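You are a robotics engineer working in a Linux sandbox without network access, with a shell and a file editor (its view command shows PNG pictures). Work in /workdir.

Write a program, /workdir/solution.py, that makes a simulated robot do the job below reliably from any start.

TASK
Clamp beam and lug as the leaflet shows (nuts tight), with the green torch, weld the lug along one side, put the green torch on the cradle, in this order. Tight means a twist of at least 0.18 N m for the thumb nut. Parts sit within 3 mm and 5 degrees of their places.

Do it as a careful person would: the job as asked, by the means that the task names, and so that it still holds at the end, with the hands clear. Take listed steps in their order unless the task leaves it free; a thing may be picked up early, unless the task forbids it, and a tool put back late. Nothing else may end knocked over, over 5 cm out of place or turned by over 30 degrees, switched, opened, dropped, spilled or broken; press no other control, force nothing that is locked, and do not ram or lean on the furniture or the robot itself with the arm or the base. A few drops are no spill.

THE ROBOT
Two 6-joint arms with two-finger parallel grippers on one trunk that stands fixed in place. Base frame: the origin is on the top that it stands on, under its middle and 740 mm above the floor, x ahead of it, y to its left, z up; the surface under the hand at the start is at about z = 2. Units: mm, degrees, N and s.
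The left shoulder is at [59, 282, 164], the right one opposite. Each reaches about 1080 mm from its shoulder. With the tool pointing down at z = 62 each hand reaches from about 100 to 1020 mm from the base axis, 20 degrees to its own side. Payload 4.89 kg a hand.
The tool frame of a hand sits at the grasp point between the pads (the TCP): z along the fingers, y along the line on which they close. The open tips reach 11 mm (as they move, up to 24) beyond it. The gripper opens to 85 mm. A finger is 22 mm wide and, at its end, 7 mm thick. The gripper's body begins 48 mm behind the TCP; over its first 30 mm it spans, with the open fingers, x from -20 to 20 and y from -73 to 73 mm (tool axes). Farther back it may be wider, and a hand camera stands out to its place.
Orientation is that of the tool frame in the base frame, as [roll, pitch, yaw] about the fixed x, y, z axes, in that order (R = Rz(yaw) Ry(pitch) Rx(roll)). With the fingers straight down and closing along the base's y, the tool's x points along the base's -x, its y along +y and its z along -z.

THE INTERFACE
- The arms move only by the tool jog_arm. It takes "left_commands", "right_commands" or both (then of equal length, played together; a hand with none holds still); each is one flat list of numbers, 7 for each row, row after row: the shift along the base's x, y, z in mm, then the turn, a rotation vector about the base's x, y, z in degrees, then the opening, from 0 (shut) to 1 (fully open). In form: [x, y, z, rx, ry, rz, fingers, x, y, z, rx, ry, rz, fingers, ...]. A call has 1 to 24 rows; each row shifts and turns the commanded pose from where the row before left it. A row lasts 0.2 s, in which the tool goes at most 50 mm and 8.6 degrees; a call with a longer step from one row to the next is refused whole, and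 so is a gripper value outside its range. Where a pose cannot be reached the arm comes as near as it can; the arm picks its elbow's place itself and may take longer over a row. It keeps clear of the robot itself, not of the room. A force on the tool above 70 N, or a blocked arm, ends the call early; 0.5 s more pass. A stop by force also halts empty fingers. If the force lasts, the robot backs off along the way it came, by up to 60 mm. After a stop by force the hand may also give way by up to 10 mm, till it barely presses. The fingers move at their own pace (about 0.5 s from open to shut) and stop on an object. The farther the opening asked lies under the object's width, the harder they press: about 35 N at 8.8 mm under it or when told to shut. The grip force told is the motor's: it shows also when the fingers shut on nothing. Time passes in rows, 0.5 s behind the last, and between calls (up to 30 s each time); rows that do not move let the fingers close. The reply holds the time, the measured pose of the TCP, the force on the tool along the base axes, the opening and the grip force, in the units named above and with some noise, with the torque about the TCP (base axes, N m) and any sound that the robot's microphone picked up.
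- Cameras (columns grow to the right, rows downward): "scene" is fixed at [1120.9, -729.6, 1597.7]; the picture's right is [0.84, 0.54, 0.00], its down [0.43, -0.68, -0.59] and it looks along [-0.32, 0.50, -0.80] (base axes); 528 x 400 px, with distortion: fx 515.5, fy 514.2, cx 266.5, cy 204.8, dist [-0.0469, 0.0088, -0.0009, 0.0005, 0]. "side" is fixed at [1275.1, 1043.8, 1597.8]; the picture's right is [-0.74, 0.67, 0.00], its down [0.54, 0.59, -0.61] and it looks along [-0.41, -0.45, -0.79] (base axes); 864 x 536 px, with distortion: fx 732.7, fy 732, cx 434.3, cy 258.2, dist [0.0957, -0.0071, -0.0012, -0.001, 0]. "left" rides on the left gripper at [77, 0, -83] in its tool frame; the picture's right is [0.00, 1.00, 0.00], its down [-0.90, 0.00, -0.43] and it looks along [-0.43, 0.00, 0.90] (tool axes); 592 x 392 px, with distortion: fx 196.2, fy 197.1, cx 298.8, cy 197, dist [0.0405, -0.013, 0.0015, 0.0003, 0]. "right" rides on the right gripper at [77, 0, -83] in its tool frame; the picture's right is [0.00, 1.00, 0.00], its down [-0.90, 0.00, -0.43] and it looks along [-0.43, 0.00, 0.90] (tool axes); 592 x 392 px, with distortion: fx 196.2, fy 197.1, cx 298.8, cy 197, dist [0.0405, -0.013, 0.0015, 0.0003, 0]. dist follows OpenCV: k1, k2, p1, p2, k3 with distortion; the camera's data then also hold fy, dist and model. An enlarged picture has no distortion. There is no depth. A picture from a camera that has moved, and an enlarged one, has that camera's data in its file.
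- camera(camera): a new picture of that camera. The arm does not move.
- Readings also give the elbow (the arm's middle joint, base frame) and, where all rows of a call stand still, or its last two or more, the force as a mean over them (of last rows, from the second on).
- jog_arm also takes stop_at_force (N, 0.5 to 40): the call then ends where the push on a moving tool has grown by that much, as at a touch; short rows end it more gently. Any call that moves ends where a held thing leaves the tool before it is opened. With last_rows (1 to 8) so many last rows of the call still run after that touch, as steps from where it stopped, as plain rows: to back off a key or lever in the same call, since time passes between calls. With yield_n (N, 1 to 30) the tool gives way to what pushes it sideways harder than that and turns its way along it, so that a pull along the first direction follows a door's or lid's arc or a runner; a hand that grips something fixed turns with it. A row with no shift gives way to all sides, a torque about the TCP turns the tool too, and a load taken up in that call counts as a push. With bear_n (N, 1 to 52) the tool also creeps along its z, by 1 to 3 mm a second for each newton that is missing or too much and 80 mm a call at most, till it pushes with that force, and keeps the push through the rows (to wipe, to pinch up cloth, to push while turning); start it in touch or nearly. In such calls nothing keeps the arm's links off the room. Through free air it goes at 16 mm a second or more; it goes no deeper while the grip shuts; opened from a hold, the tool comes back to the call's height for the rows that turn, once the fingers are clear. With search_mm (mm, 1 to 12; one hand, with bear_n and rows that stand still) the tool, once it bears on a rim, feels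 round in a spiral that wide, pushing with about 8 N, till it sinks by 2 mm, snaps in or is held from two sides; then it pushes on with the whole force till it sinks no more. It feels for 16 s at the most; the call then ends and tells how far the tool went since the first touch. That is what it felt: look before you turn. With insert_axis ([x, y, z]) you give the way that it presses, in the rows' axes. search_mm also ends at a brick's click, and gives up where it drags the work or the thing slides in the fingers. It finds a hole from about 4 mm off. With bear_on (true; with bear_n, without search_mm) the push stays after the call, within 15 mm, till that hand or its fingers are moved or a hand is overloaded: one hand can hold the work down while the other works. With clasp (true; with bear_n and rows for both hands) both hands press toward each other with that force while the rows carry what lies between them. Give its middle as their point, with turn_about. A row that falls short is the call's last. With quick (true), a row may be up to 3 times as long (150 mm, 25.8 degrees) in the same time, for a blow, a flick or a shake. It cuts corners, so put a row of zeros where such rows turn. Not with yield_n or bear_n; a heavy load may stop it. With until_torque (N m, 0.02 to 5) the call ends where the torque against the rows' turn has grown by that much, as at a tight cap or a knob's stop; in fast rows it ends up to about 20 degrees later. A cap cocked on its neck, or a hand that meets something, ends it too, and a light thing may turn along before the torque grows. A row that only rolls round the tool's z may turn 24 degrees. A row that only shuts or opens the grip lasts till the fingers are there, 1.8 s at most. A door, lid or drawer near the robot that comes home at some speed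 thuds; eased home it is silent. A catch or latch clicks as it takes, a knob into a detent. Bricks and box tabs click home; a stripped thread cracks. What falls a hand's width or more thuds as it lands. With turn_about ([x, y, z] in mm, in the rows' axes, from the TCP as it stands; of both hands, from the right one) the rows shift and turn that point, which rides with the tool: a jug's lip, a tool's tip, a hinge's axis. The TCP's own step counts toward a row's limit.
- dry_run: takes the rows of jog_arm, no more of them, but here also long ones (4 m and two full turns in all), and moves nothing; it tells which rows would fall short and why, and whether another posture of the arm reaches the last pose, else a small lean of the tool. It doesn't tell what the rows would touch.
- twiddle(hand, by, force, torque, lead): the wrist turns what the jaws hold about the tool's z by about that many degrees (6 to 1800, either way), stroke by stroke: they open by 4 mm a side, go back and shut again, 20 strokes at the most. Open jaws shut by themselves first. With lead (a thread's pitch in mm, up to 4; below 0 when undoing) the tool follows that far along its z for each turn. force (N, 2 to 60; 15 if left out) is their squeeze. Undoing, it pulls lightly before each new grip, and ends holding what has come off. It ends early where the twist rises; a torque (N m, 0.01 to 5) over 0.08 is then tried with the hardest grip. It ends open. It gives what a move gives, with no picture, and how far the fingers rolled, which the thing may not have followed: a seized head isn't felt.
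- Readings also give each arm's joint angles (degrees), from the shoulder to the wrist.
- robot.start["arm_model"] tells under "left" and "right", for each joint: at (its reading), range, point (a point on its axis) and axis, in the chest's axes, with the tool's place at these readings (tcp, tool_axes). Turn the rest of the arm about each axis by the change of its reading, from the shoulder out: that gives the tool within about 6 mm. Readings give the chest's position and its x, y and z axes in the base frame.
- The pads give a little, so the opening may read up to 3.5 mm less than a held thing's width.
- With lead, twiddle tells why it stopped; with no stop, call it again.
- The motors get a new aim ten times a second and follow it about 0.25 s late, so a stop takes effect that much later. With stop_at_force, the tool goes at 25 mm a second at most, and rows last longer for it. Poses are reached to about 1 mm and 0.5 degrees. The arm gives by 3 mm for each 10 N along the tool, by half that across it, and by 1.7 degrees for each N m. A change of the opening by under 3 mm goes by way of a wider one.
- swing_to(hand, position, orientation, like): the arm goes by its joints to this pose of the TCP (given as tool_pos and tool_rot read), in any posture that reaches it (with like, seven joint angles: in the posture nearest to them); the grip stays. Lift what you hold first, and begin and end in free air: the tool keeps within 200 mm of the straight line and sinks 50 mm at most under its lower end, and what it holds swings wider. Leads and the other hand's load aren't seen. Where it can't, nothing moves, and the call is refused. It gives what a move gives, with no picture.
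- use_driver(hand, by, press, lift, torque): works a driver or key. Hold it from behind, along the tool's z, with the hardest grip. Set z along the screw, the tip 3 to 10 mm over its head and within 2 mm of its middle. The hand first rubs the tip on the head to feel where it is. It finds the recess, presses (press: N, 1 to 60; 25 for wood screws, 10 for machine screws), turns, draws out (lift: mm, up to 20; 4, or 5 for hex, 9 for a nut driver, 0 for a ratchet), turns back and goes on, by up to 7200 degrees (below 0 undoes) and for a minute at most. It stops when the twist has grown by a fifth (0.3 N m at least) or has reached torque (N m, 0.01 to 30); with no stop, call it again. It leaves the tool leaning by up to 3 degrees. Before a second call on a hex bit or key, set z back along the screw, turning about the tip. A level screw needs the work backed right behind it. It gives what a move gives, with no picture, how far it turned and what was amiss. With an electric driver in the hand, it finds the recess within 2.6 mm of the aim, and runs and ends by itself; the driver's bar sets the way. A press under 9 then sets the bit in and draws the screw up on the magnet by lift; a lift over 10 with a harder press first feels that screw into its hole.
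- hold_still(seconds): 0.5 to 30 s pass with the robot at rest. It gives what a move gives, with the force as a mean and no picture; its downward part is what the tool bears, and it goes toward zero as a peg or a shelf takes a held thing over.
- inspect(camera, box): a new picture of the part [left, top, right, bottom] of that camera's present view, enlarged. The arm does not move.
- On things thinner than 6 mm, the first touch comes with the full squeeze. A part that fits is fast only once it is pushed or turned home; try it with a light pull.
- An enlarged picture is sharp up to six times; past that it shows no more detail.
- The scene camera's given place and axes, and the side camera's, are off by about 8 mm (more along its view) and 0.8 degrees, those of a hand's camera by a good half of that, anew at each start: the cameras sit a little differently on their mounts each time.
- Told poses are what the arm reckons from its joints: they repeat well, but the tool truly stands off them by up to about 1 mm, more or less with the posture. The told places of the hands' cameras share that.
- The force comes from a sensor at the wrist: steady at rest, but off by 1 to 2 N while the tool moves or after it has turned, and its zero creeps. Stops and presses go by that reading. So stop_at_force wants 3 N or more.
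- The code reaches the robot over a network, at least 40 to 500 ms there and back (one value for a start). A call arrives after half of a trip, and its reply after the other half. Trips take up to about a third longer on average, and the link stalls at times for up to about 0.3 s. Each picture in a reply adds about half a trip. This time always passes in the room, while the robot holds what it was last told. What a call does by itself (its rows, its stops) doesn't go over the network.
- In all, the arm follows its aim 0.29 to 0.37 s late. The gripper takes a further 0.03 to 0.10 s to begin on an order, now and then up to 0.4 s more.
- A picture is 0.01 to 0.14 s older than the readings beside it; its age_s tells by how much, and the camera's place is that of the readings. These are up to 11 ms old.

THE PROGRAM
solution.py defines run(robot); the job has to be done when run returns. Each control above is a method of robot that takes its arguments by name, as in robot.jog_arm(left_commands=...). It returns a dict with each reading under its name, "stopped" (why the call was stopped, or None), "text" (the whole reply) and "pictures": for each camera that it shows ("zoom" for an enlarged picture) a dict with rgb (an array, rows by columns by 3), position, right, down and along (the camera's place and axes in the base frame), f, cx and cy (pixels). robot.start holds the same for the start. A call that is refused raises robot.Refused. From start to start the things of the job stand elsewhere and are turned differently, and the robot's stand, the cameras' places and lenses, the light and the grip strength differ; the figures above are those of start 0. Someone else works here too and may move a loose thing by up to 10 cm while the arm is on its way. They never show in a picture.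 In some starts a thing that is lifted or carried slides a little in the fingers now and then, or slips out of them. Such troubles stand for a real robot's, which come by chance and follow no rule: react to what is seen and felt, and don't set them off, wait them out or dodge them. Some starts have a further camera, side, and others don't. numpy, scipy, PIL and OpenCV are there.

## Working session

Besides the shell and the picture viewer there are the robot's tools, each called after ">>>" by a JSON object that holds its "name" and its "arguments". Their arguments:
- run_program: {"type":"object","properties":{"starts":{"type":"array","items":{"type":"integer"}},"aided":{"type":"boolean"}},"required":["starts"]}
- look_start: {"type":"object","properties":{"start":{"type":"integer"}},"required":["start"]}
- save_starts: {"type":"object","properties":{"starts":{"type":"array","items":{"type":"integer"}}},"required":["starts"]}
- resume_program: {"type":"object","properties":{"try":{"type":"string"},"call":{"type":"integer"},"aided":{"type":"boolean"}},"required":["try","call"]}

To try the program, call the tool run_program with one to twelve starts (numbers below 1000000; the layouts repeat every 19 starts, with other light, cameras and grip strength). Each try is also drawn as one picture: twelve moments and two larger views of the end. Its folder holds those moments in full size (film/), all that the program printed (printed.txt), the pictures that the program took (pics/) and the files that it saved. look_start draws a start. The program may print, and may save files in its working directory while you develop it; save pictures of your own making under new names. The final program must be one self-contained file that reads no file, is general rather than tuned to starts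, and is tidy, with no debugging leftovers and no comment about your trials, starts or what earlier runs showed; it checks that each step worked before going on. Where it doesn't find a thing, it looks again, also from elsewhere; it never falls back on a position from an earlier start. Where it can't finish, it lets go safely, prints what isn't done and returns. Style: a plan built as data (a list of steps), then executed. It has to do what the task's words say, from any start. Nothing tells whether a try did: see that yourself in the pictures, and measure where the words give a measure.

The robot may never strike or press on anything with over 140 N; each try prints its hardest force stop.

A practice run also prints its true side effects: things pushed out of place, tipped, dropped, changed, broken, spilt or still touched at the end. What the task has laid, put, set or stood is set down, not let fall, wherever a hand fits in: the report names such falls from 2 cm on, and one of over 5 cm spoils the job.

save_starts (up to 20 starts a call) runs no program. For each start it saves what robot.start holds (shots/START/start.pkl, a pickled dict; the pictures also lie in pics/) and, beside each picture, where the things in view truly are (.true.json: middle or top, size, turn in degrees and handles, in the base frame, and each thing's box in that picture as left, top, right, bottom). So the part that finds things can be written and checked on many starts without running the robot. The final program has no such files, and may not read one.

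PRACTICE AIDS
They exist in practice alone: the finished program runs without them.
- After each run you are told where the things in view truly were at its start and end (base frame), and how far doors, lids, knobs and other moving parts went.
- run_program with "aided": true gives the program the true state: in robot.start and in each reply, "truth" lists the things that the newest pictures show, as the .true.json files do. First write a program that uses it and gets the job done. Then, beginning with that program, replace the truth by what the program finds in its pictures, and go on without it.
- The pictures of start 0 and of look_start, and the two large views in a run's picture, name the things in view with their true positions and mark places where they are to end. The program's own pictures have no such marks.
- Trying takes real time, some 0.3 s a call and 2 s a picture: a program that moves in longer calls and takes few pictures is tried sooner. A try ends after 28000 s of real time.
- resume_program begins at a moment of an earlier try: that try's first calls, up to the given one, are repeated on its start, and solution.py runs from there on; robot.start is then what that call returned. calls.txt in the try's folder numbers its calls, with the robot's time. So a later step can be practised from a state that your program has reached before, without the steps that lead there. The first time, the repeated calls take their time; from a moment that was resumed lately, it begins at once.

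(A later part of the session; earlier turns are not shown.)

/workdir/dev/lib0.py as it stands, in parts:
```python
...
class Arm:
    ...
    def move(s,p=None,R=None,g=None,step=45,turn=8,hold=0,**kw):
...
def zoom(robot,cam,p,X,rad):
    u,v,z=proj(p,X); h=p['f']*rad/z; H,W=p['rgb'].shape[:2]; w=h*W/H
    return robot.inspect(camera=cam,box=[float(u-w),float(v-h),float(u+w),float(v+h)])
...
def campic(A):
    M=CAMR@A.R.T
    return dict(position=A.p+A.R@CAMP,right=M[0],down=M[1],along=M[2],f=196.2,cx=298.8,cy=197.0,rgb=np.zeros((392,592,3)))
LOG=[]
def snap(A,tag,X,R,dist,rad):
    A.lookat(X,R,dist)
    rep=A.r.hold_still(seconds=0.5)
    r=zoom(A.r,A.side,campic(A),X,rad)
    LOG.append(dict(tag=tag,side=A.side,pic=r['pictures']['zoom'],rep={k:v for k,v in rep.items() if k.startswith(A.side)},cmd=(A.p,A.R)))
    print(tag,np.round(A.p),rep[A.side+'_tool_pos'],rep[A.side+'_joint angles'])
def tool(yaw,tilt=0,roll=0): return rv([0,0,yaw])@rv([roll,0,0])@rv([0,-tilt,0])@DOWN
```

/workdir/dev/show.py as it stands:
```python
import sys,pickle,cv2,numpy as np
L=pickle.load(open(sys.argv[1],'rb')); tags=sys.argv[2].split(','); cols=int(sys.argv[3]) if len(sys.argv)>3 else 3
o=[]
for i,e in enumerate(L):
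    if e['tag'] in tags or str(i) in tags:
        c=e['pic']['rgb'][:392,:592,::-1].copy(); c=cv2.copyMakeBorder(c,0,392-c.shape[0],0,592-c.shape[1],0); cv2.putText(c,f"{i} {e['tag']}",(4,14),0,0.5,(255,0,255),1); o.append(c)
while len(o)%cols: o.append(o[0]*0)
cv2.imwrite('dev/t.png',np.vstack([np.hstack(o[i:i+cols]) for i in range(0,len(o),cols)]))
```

View /workdir/dev/t.png

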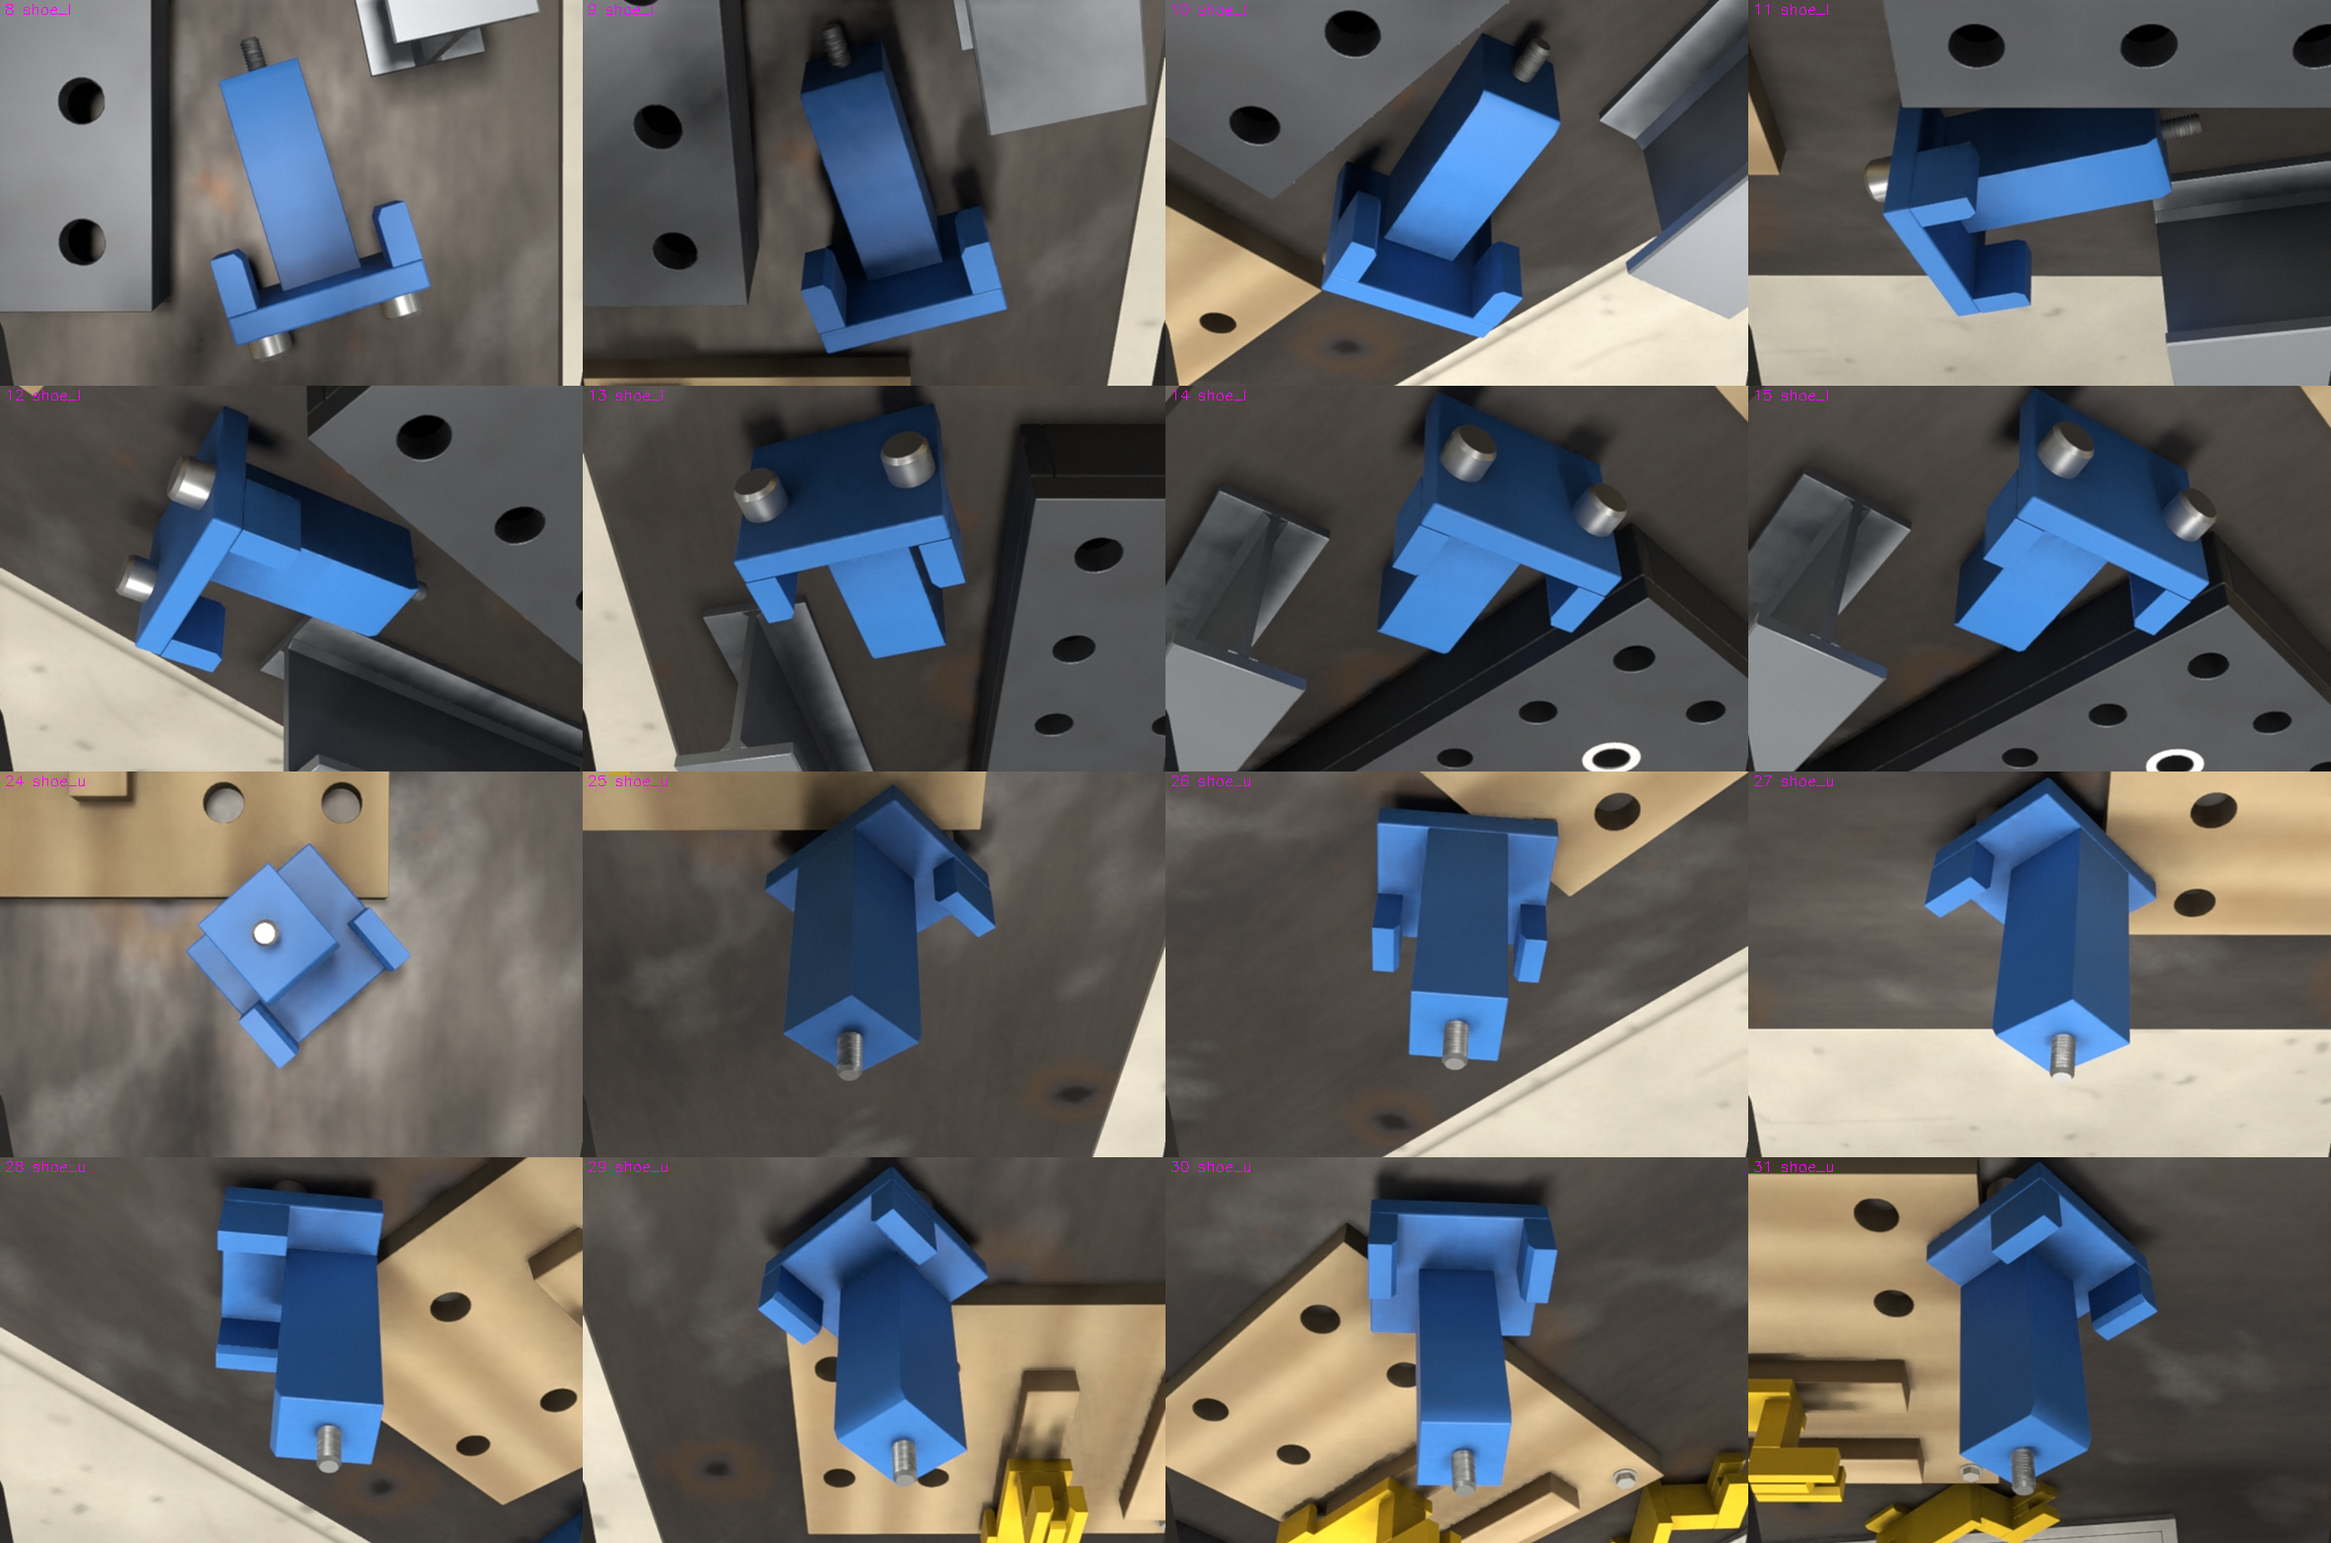

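```bash
cd /workdir && python3 dev/show.py runs/004_start15/log.pkl 16,17,18,19,21,23,32,33,35 3 && cp dev/t.png dev/t1.png && python3 dev/show.py runs/004_start15/log.pkl 44,45,46,49,50,51,54,55,56,59,60,62 4
```

```text
(no output)
```

View /workdir/dev/t1.png

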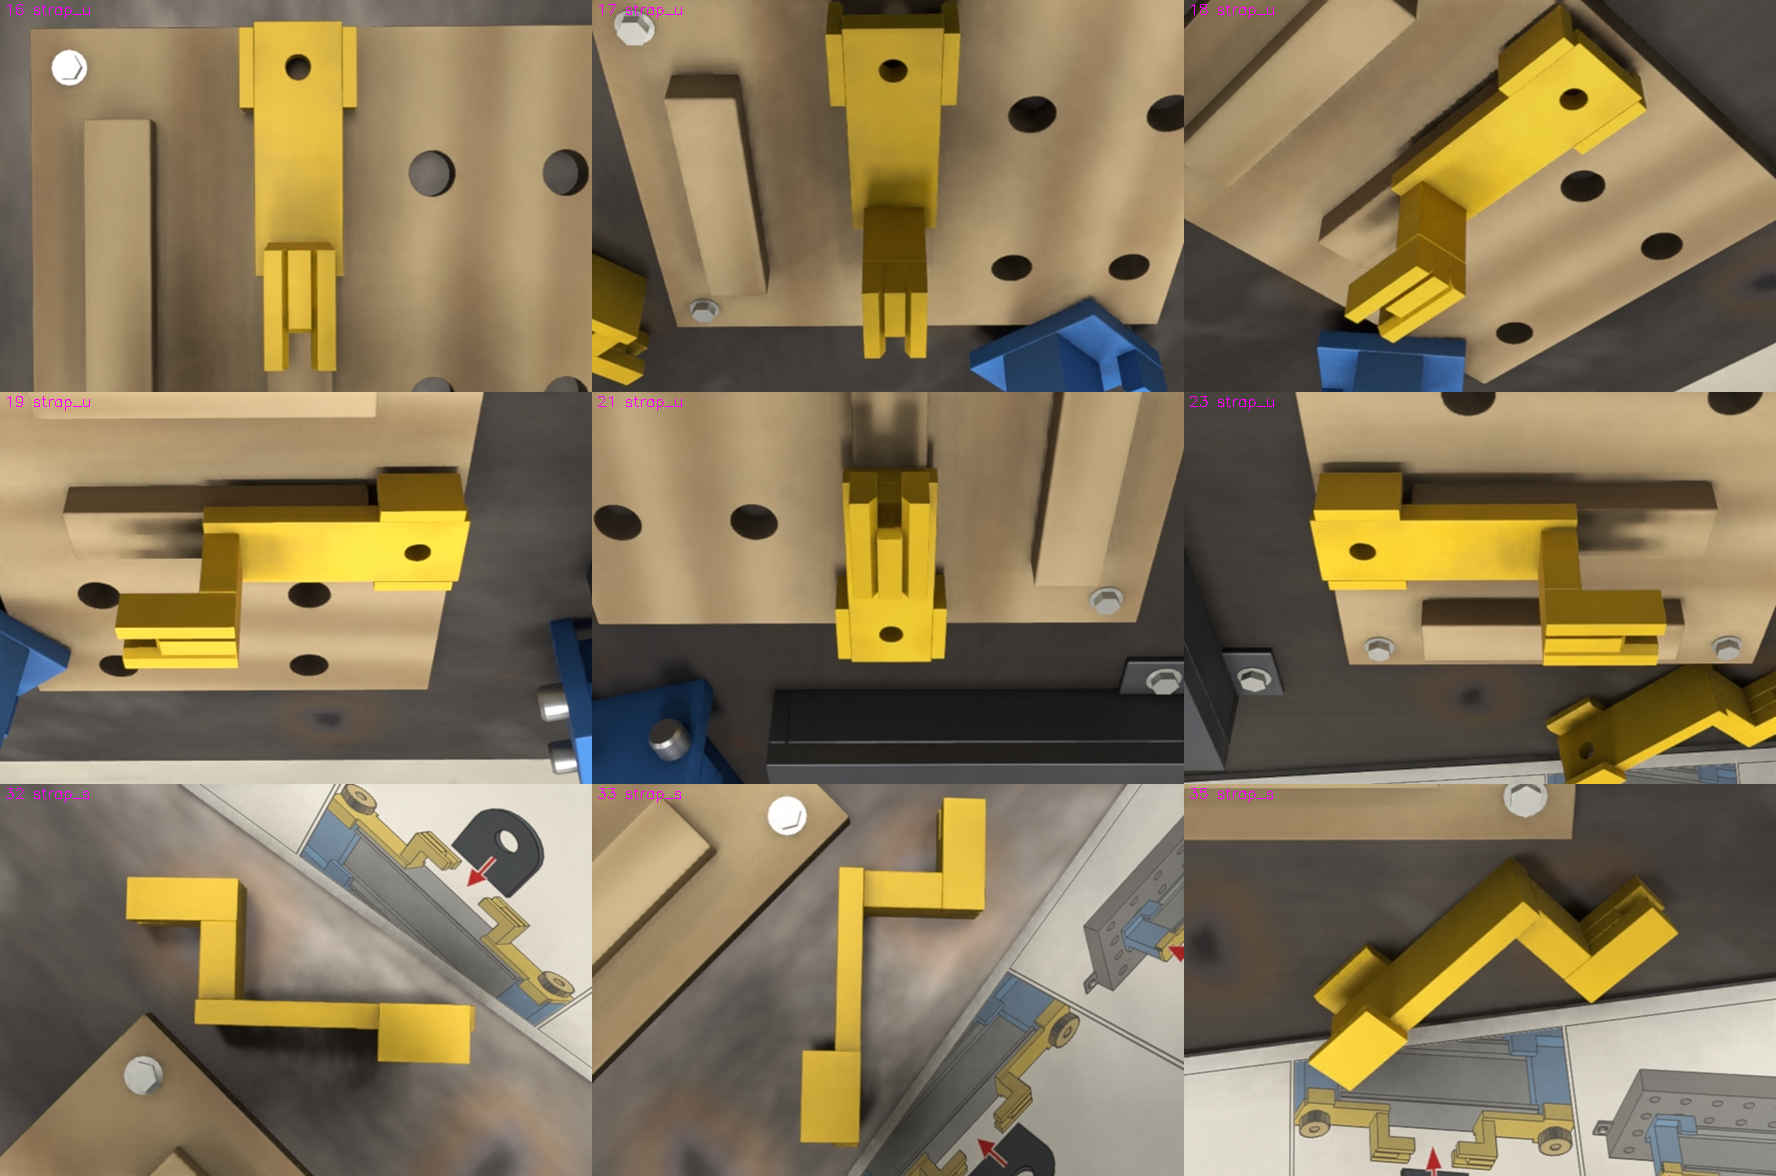

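View /workdir/dev/t.png

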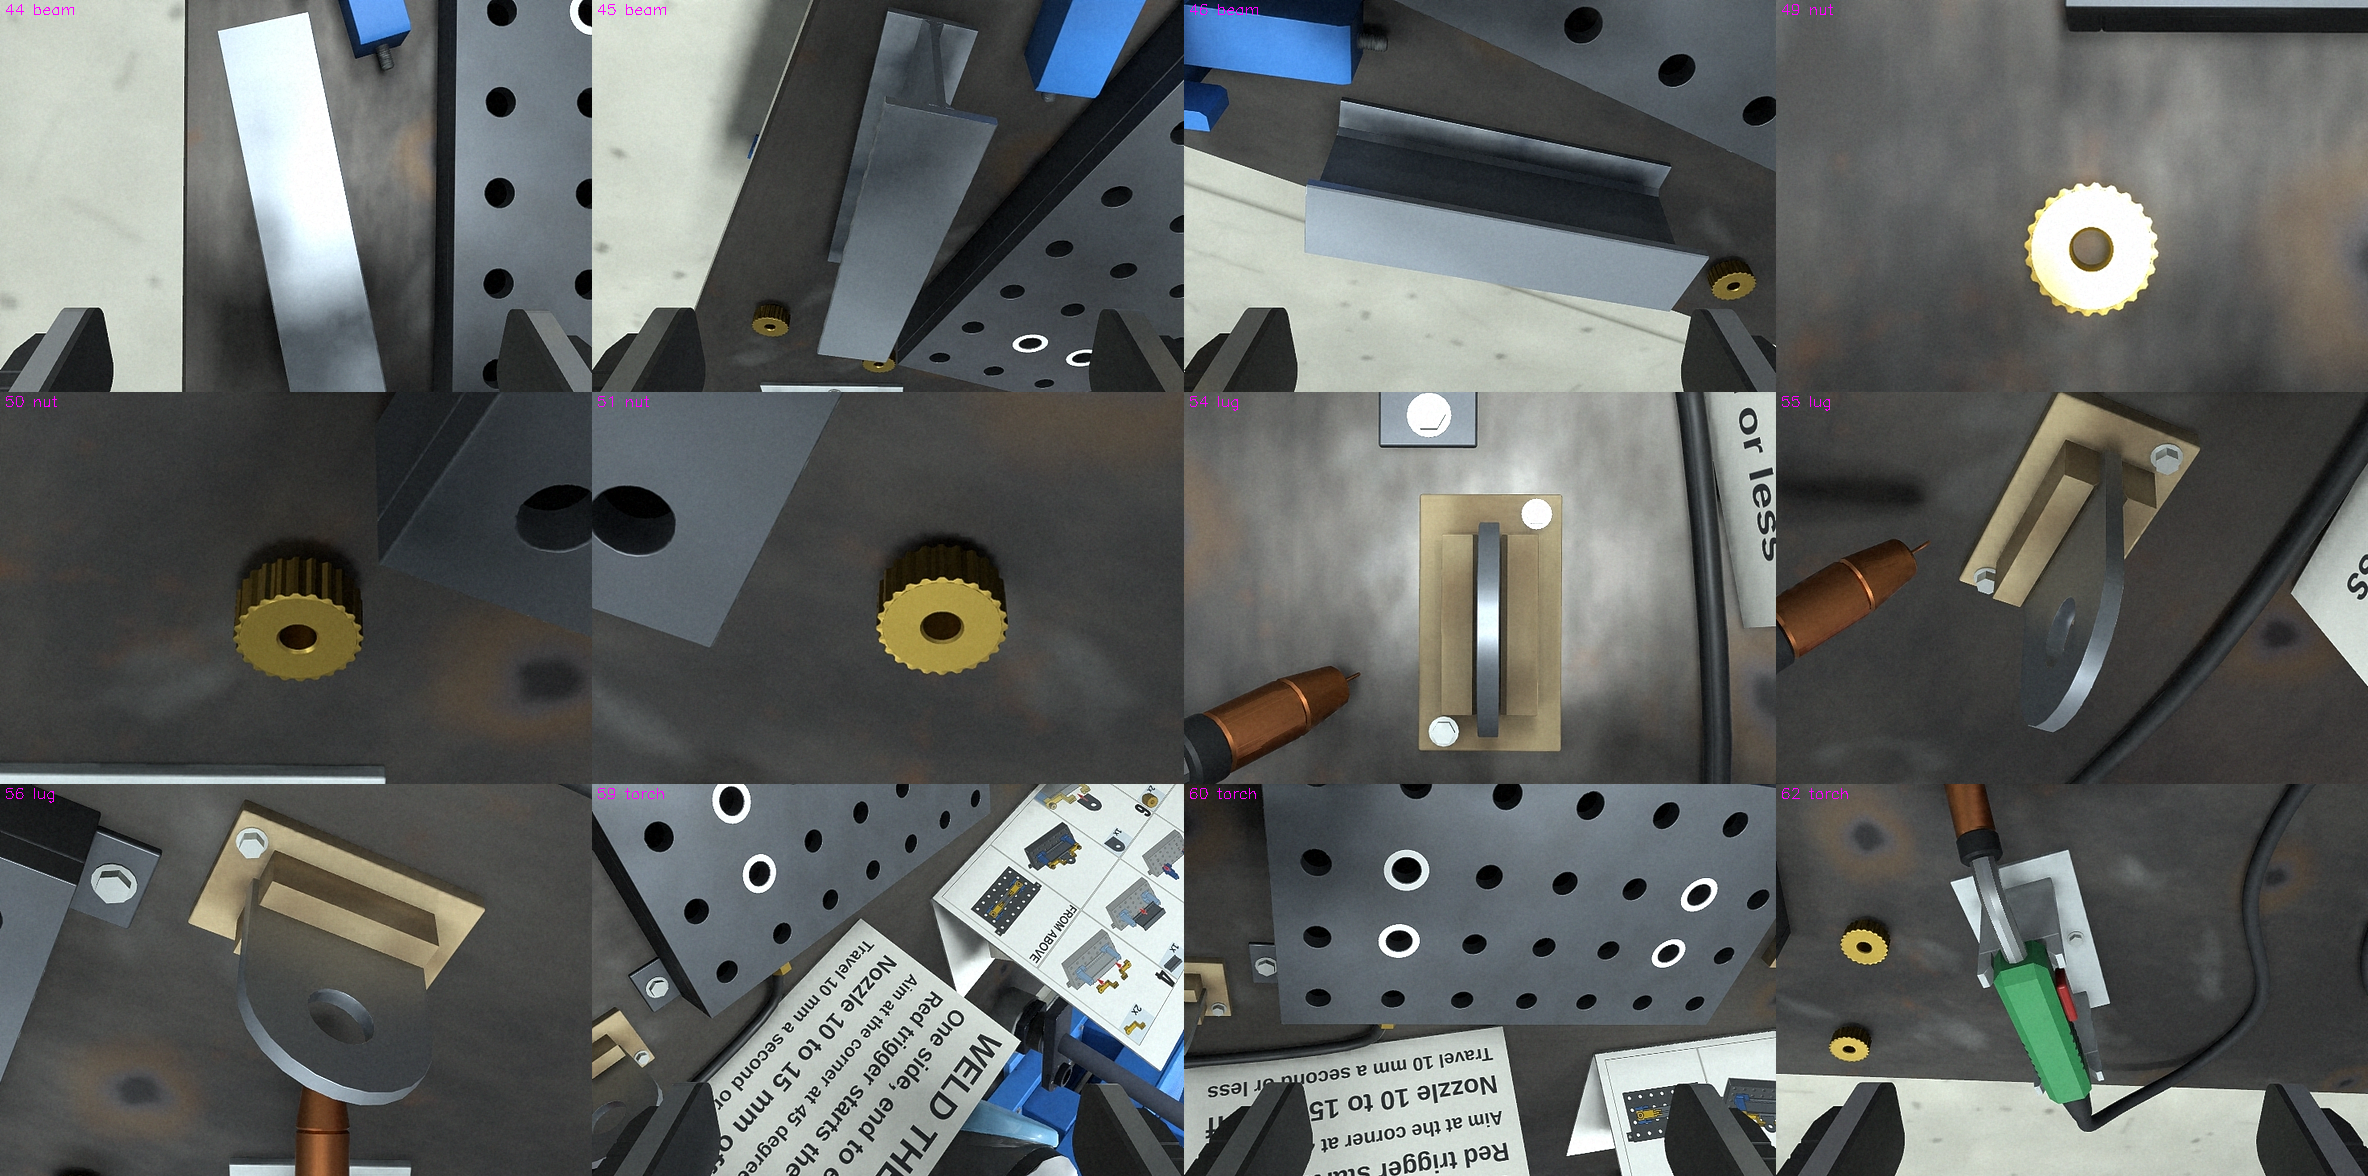

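View /workdir/runs/004_start15/film.png

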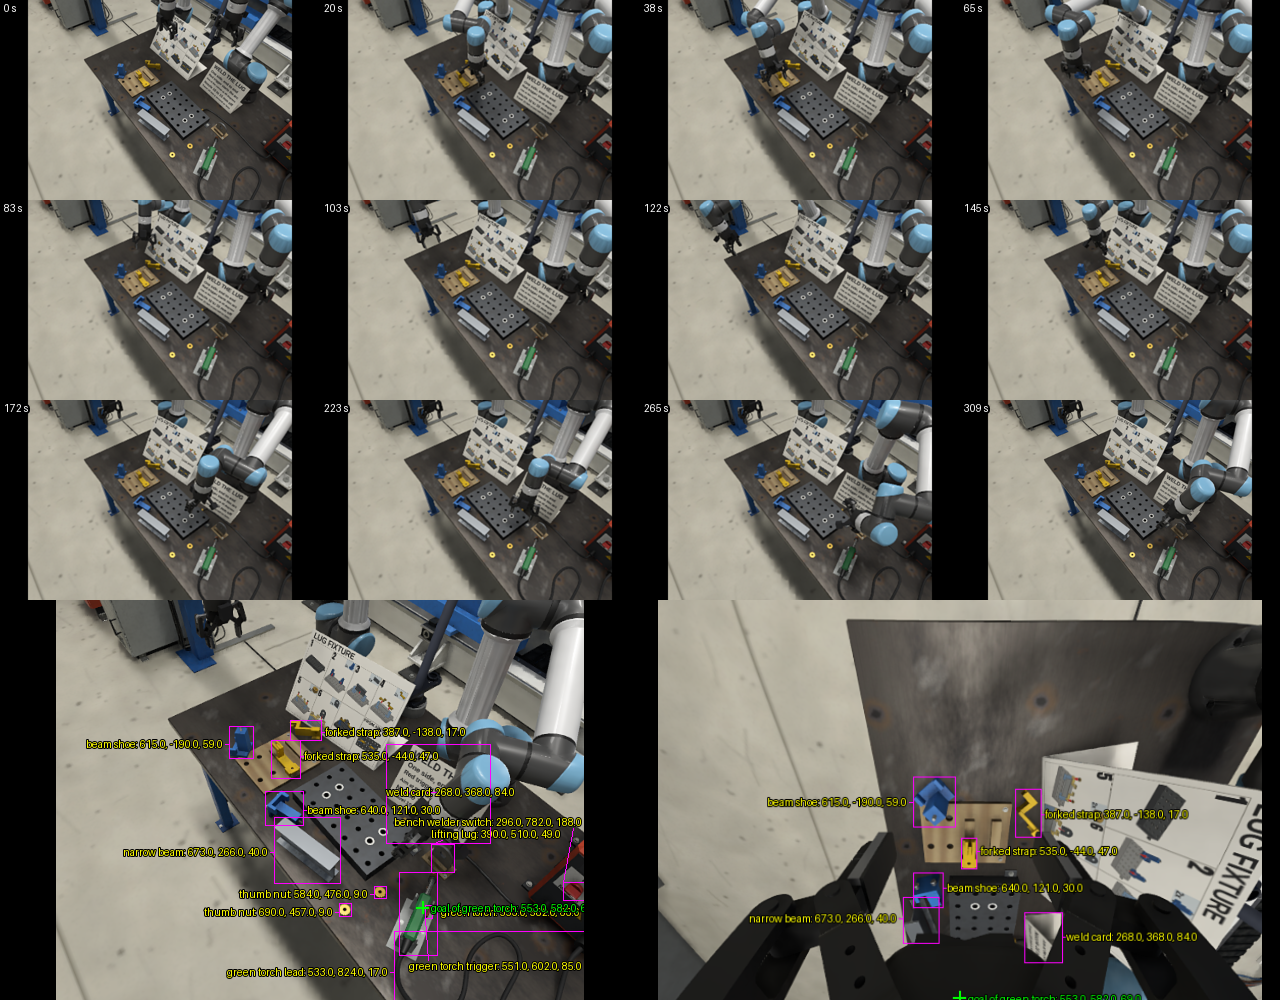

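```bash
cd /workdir && cat dev/lib0.py > solution.py; cat >> solution.py <<'EOF'
def tr(r,*names):
    return [(t['name'],t.get('centre'),t.get('yaw'),t.get('tilt'),t.get('now')) for t in r.get('truth',[]) if any(n in t['name'] for n in names)]
def run(robot):
    B=Arm(robot,'left')
    for az in (0,6,10,14,18):
        a=np.radians(az)
        r=B.move([60+520*np.cos(a),420+520*np.sin(a),280],hold=1)
        c=robot.camera(camera='side')
        print(r['left_joint angles'],tr(c,'card'))
    T=[553,582,63]
    for yaw,tilt,roll in ((25,-25,0),(115,-25,0),(115,10,0),(115,35,0),(70,25,0),(25,15,0),(150,20,0)):
        snap(B,'torch',[575,592,70],tool(yaw,tilt,roll),320,90)
        r=zoom(robot,'left',campic(B),[470,543,55],55); LOG.append(dict(LOG[-1],tag='nozzle',pic=r['pictures']['zoom']))
    B.move([557.5,588,250],tool(25))
    B.move([557.5,588,160],g=0.7,hold=2)
    c=robot.camera(camera='left'); LOG.append(dict(tag='pre',pic=c['pictures']['left']))
    r=B.move([557.5,588,95],step=10,stop_at_force=10,hold=1)
    c=robot.camera(camera='left'); LOG.append(dict(tag='pre',pic=c['pictures']['left']))
    c=zoom(robot,'side',robot.start['pictures']['side'],T,130); print(tr(c,'card','torch'))
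    pickle.dump(LOG,open('log.pkl','wb'))
    for w in (44,38,34.5,31,27.5,24,20):
        r=B.move(g=w/85,hold=4)
        c=robot.camera(camera='left')
        print(w,r['left_opening'],r['left_grasp_force'],r['left_contact_force'],[l for l in r['text'].split('\n') if not l.startswith(('left','right','chest'))],tr(c,'torch'))
    B.move(g=0.7,hold=3)
    c=robot.camera(camera='side');print(tr(c,'card','torch'))
EOF
```

```text
(no output)
```

>>> {"name": "run_program", "arguments": {"starts": [5], "aided": true}}

```text
start 5: the program ran to its end; ended at 57 s after 60 calls; force stops 0; side effects: lw card was pushed out of place; picture: runs/005_start5/film.png
truly, at the start (base frame, mm): beam shoe middle [681.0, -14.0, 59.0], turned -151.0 degrees; forked strap middle [635.0, -152.0, 33.0], turned -32.0 degrees; beam shoe middle [421.0, 27.0, 30.0], turned -152.0 degrees; forked strap middle [552.0, -32.0, 47.0], turned -23.0 degrees; narrow beam middle [697.0, 254.0, 40.0], turned -96.0 degrees; lifting lug middle [390.0, 510.0, 49.0], turned 90.0 degrees; thumb nut middle [637.0, 446.0, 9.0], turned -50.0 degrees; thumb nut middle [713.0, 578.0, 9.0], turned -36.0 degrees; green torch middle [553.0, 582.0, 63.0], turned 115.0 degrees; cradle top [553.0, 582.0, 69.0], turned 115.0 degrees; weld card middle [191.0, 330.0, 84.0], turned 90.0 degrees; leaflet middle [205.0, -67.0, 133.0], turned 88.0 degrees
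truly, at the end (base frame, mm): beam shoe middle [681.0, -14.0, 59.0], turned -151.0 degrees; forked strap middle [635.0, -152.0, 33.0], turned -32.0 degrees; beam shoe middle [421.0, 27.0, 30.0], turned -152.0 degrees; forked strap middle [552.0, -32.0, 47.0], turned -23.0 degrees; narrow beam middle [697.0, 254.0, 40.0], turned -96.0 degrees; lifting lug middle [390.0, 510.0, 49.0], turned 90.0 degrees; thumb nut middle [637.0, 446.0, 9.0], turned -50.0 degrees; thumb nut middle [713.0, 578.0, 9.0], turned -36.0 degrees; green torch middle [553.0, 581.0, 63.0], turned 115.0 degrees; cradle top [553.0, 582.0, 69.0], turned 115.0 degrees; green torch trigger middle [551.0, 601.0, 85.0], slid to -0.0 (shut 0.0, open 5.0); green torch lead middle [533.0, 824.0, 17.0]; leaflet middle [205.0, -67.0, 133.0], turned 88.0 degrees; bench welder switch middle [296.0, 782.0, 188.0], turned to 90.0 degrees (shut 0.0, open 90.0); weld card middle [269.0, 362.0, 84.0], turned 100.0 degrees
truly, parts that move: green torch trigger slides from 0 (shut) to 5 (open) mm: -0 at the start, -0 to 5 on the way, -0 at the end; bench welder switch turns from 0 (shut) to 90 (open) degrees: 90 at the start, 90 to 90 on the way, 90 at the end
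, 57.4]
torch [474. 545. 254.] [473.1, 544.3, 253.2] [-36.7, -17.7, 0.0, 123.6, 120.6, 86.9, -11.3]
torch [685. 528. 243.] [684.6, 528.2, 242.0] [-16.6, 28.0, 0.0, 68.6, 82.7, 104.2, 135.3]
[('green torch', [553.0, 582.0, 63.0], 115.0, 0, None), ('green torch trigger', [551.0, 602.0, 85.0], None, None, -0.0), ('green torch lead', [533.0, 824.0, 17.0], None, None, None), ('weld card', [269.0, 362.0, 84.0], 100.0, 0, None)]
44 44.5 0.0 [-0.5, 0.0, -0.5] ['clock: 43.8'] [('green torch', [553.0, 582.0, 63.0], 115.0, 0, None), ('green torch trigger', [551.0, 602.0, 85.0], None, None, -0.0), ('green torch lead', [533.0, 824.0, 17.0], None, None, None)]
38 38.5 0.1 [0.0, -0.1, -0.5] ['clock: 45.5'] [('green torch', [553.0, 582.0, 63.0], 115.0, 0, None), ('green torch trigger', [551.0, 602.0, 85.0], None, None, -0.0), ('green torch lead', [533.0, 824.0, 17.0], None, None, None)]
34.5 35.2 1.3 [0.1, -0.3, -0.3] ['clock: 47.2'] [('green torch', [553.0, 582.0, 63.0], 115.0, 0, None), ('green torch trigger', [552.0, 601.0, 85.0], None, None, 1.3), ('green torch lead', [533.0, 824.0, 17.0], None, None, None)]
STOP stopped in row 5 (left hand): the held thing left the tool; the commanded pose is now the measured one
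31 32.5 3.4 [0.0, -1.6, 0.3] ['clock: 49.2', 'heard: click, click', 'stopped in row 5 (left hand): the held thing left the tool; the commanded pose is now the measured one'] [('green torch', [552.0, 583.0, 63.0], 115.0, 0, None), ('green torch trigger', [552.0, 600.0, 85.0], None, None, 3.8), ('green torch lead', [533.0, 824.0, 17.0], None, None, None)]
27.5 31.2 12.4 [1.4, -2.1, 0.2] ['clock: 51.1'] [('green torch', [552.0, 583.0, 63.0], 115.0, 0, None), ('green torch trigger', [553.0, 599.0, 85.0], None, None, 5.0), ('green torch lead', [533.0, 824.0, 17.0], None, None, None)]
24 30.8 22.7 [0.0, -4.3, 2.4] ['clock: 52.9'] [('green torch', [552.0, 583.0, 63.0], 115.0, 0, None), ('green torch trigger', [552.0, 598.0, 85.0], None, None, 5.0), ('green torch lead', [533.0, 824.0, 17.0], None, None, None)]
20 30.8 22.6 [0.8, -4.6, 0.5] ['clock: 54.6'] [('green torch', [552.0, 583.0, 63.0], 115.0, 0, None), ('green torch trigger', [552.0, 598.0, 85.0], None, None, 5.0), ('green torch lead', [533.0, 824.0, 17.0], None, None, None)]
[('green torch', [553.0, 581.0, 63.0], 115.0, 0, None), ('green torch trigger', [551.0, 601.0, 85.0], None, None, -0.0), ('green torch lead', [533.0, 824.0, 17.0], None, None, None), ('weld card', [269.0, 362.0, 84.0], 100.0, 0, None)]
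```

```bash
cd /workdir; head -12 runs/005_start5/printed.txt | cut -c1-160; python3 dev/show.py runs/005_start5/log.pkl 0,1,2,3,6,7,10,12,15 3
```

```text
[-14.9, 2.2, 0.0, 97.7, 99.9, 90.1, -14.9] [('weld card', [210.0, 330.0, 84.0], 95.0, 0, None)]
[-20.9, 2.1, 0.0, 97.7, 100.0, 90.0, -20.9] [('weld card', [223.0, 337.0, 84.0], 96.0, 0, None)]
[-24.9, 2.1, 0.0, 97.7, 100.0, 90.0, -24.9] [('weld card', [231.0, 342.0, 84.0], 97.0, 0, None)]
[-28.9, 2.1, 0.0, 97.8, 100.0, 90.0, -29.0] [('weld card', [239.0, 347.0, 84.0], 98.0, 0, None)]
[-32.9, 2.1, 0.0, 97.8, 100.0, 90.0, -32.9] [('weld card', [247.0, 351.0, 84.0], 99.0, 0, None)]
torch [604. 606. 283.] [603.3, 605.7, 282.4] [-31.2, 25.1, 0.0, 65.6, 65.8, 92.6, -5.7]
torch [561. 621. 283.] [560.8, 620.7, 282.3] [-46.9, 5.7, 0.0, 94.3, 90.1, 67.0, 66.2]
torch [615. 505. 263.] [614.6, 504.8, 262.9] [-18.2, 10.1, 0.0, 91.6, 100.5, 99.8, 96.7]
torch [646. 440. 204.] [645.5, 439.6, 203.9] [-2.5, 23.7, 0.0, 84.9, 93.6, 122.1, 117.0]
torch [526. 458. 231.] [526.7, 458.0, 231.2] [-10.1, -5.4, 0.0, 119.5, 127.2, 111.7, 57.4]
torch [474. 545. 254.] [473.1, 544.3, 253.2] [-36.7, -17.7, 0.0, 123.6, 120.6, 86.9, -11.3]
torch [685. 528. 243.] [684.6, 528.2, 242.0] [-16.6, 28.0, 0.0, 68.6, 82.7, 104.2, 135.3]
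```

View /workdir/dev/t.png

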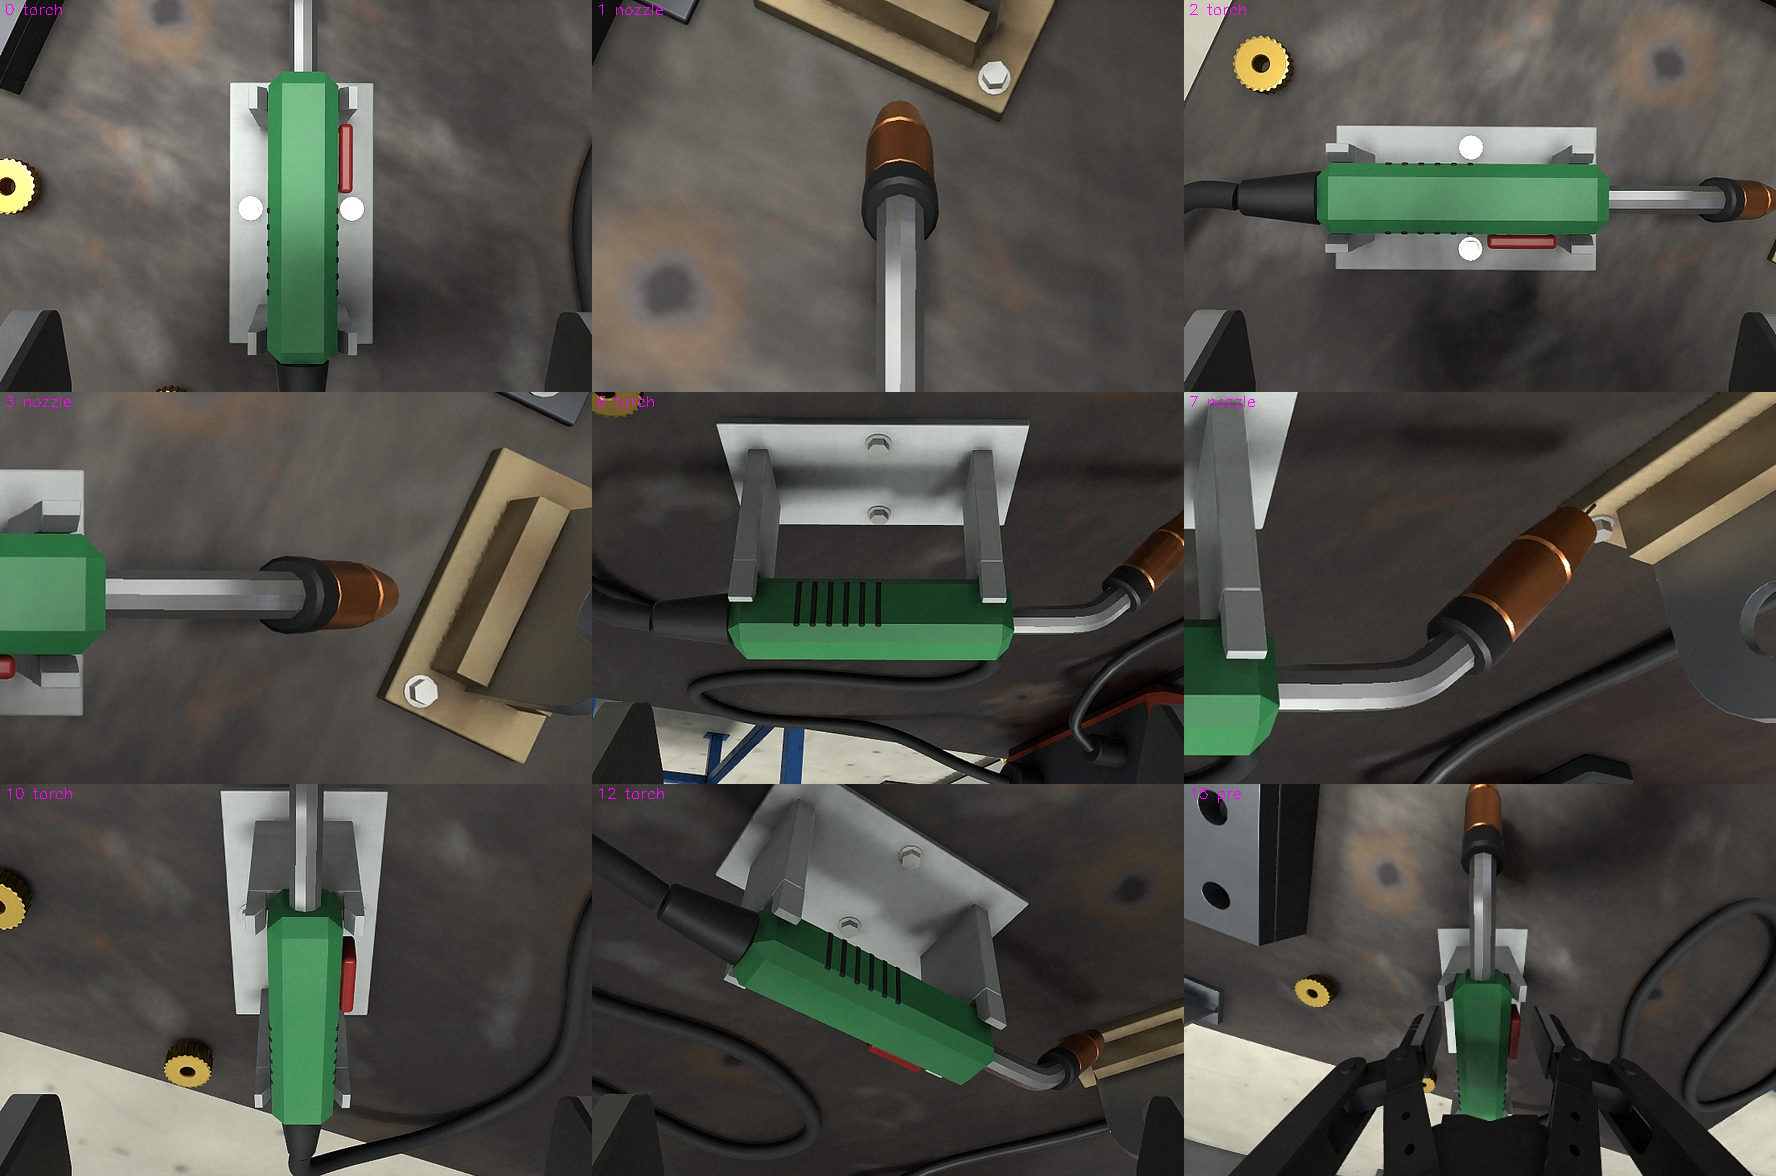

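```bash
cd /workdir && ls runs/004_start15/film; python3 - <<'EOF'
import cv2,numpy as np,glob
fs=sorted(glob.glob('runs/004_start15/film/*.png'))
a=[cv2.imread(fs[i]) for i in (0,1,3,6)]
print(a[0].shape)
cv2.imwrite('dev/t.png',np.hstack([cv2.resize(i[0:230,200:470],None,fx=1.7,fy=1.7,interpolation=cv2.INTER_CUBIC) for i in a]))
import pickle
from scipy.spatial.transform import Rotation as Rot
def proj(p,X):
    d=np.array(X)-p['position']; z=d@p['along']; x=d@p['right']/z; y=d@p['down']/z; r=x*x+y*y; k=1+p['dist'][0]*r+p['dist'][1]*r*r
    return np.c_[p['cx']+p['f']*x*k, p['cy']+p['fy']*y*k]
o=[]
for s,c,yaw,cy in ((13,(210,-99),82,280),(15,(191,-100),91,330)):
    p=pickle.load(open(f'shots/{s}/start.pkl','rb'))['pictures']['side']; im=p['rgb'][...,::-1].copy()
    for (c,yaw,w,d,h) in ((c,yaw,420,193,265),((191,cy),90,270,117,169)):
        R=Rot.from_euler('z',yaw-90,degrees=True).as_matrix()
        P=np.array([[-d/2,-w/2,0],[d/2,-w/2,0],[-d/2,-w/2,h],[-d/2,w/2,h],[d/2,w/2,0],[-d/2,w/2,0]])@R.T+[*c,0]
        cv2.polylines(im,[proj(p,P).round().astype(np.int32)],True,(0,0,255),1)
    o.append(im)
cv2.imwrite('dev/t1.png',np.hstack(o))
EOF
```

```text
00_0s.png
01_20s.png
02_38s.png
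03_65s.png
04_83s.png
05_103s.png
06_122s.png
07_145s.png
08_172s.png
09_223s.png
10_265s.png
11_309s.png
(400, 640, 3)
```

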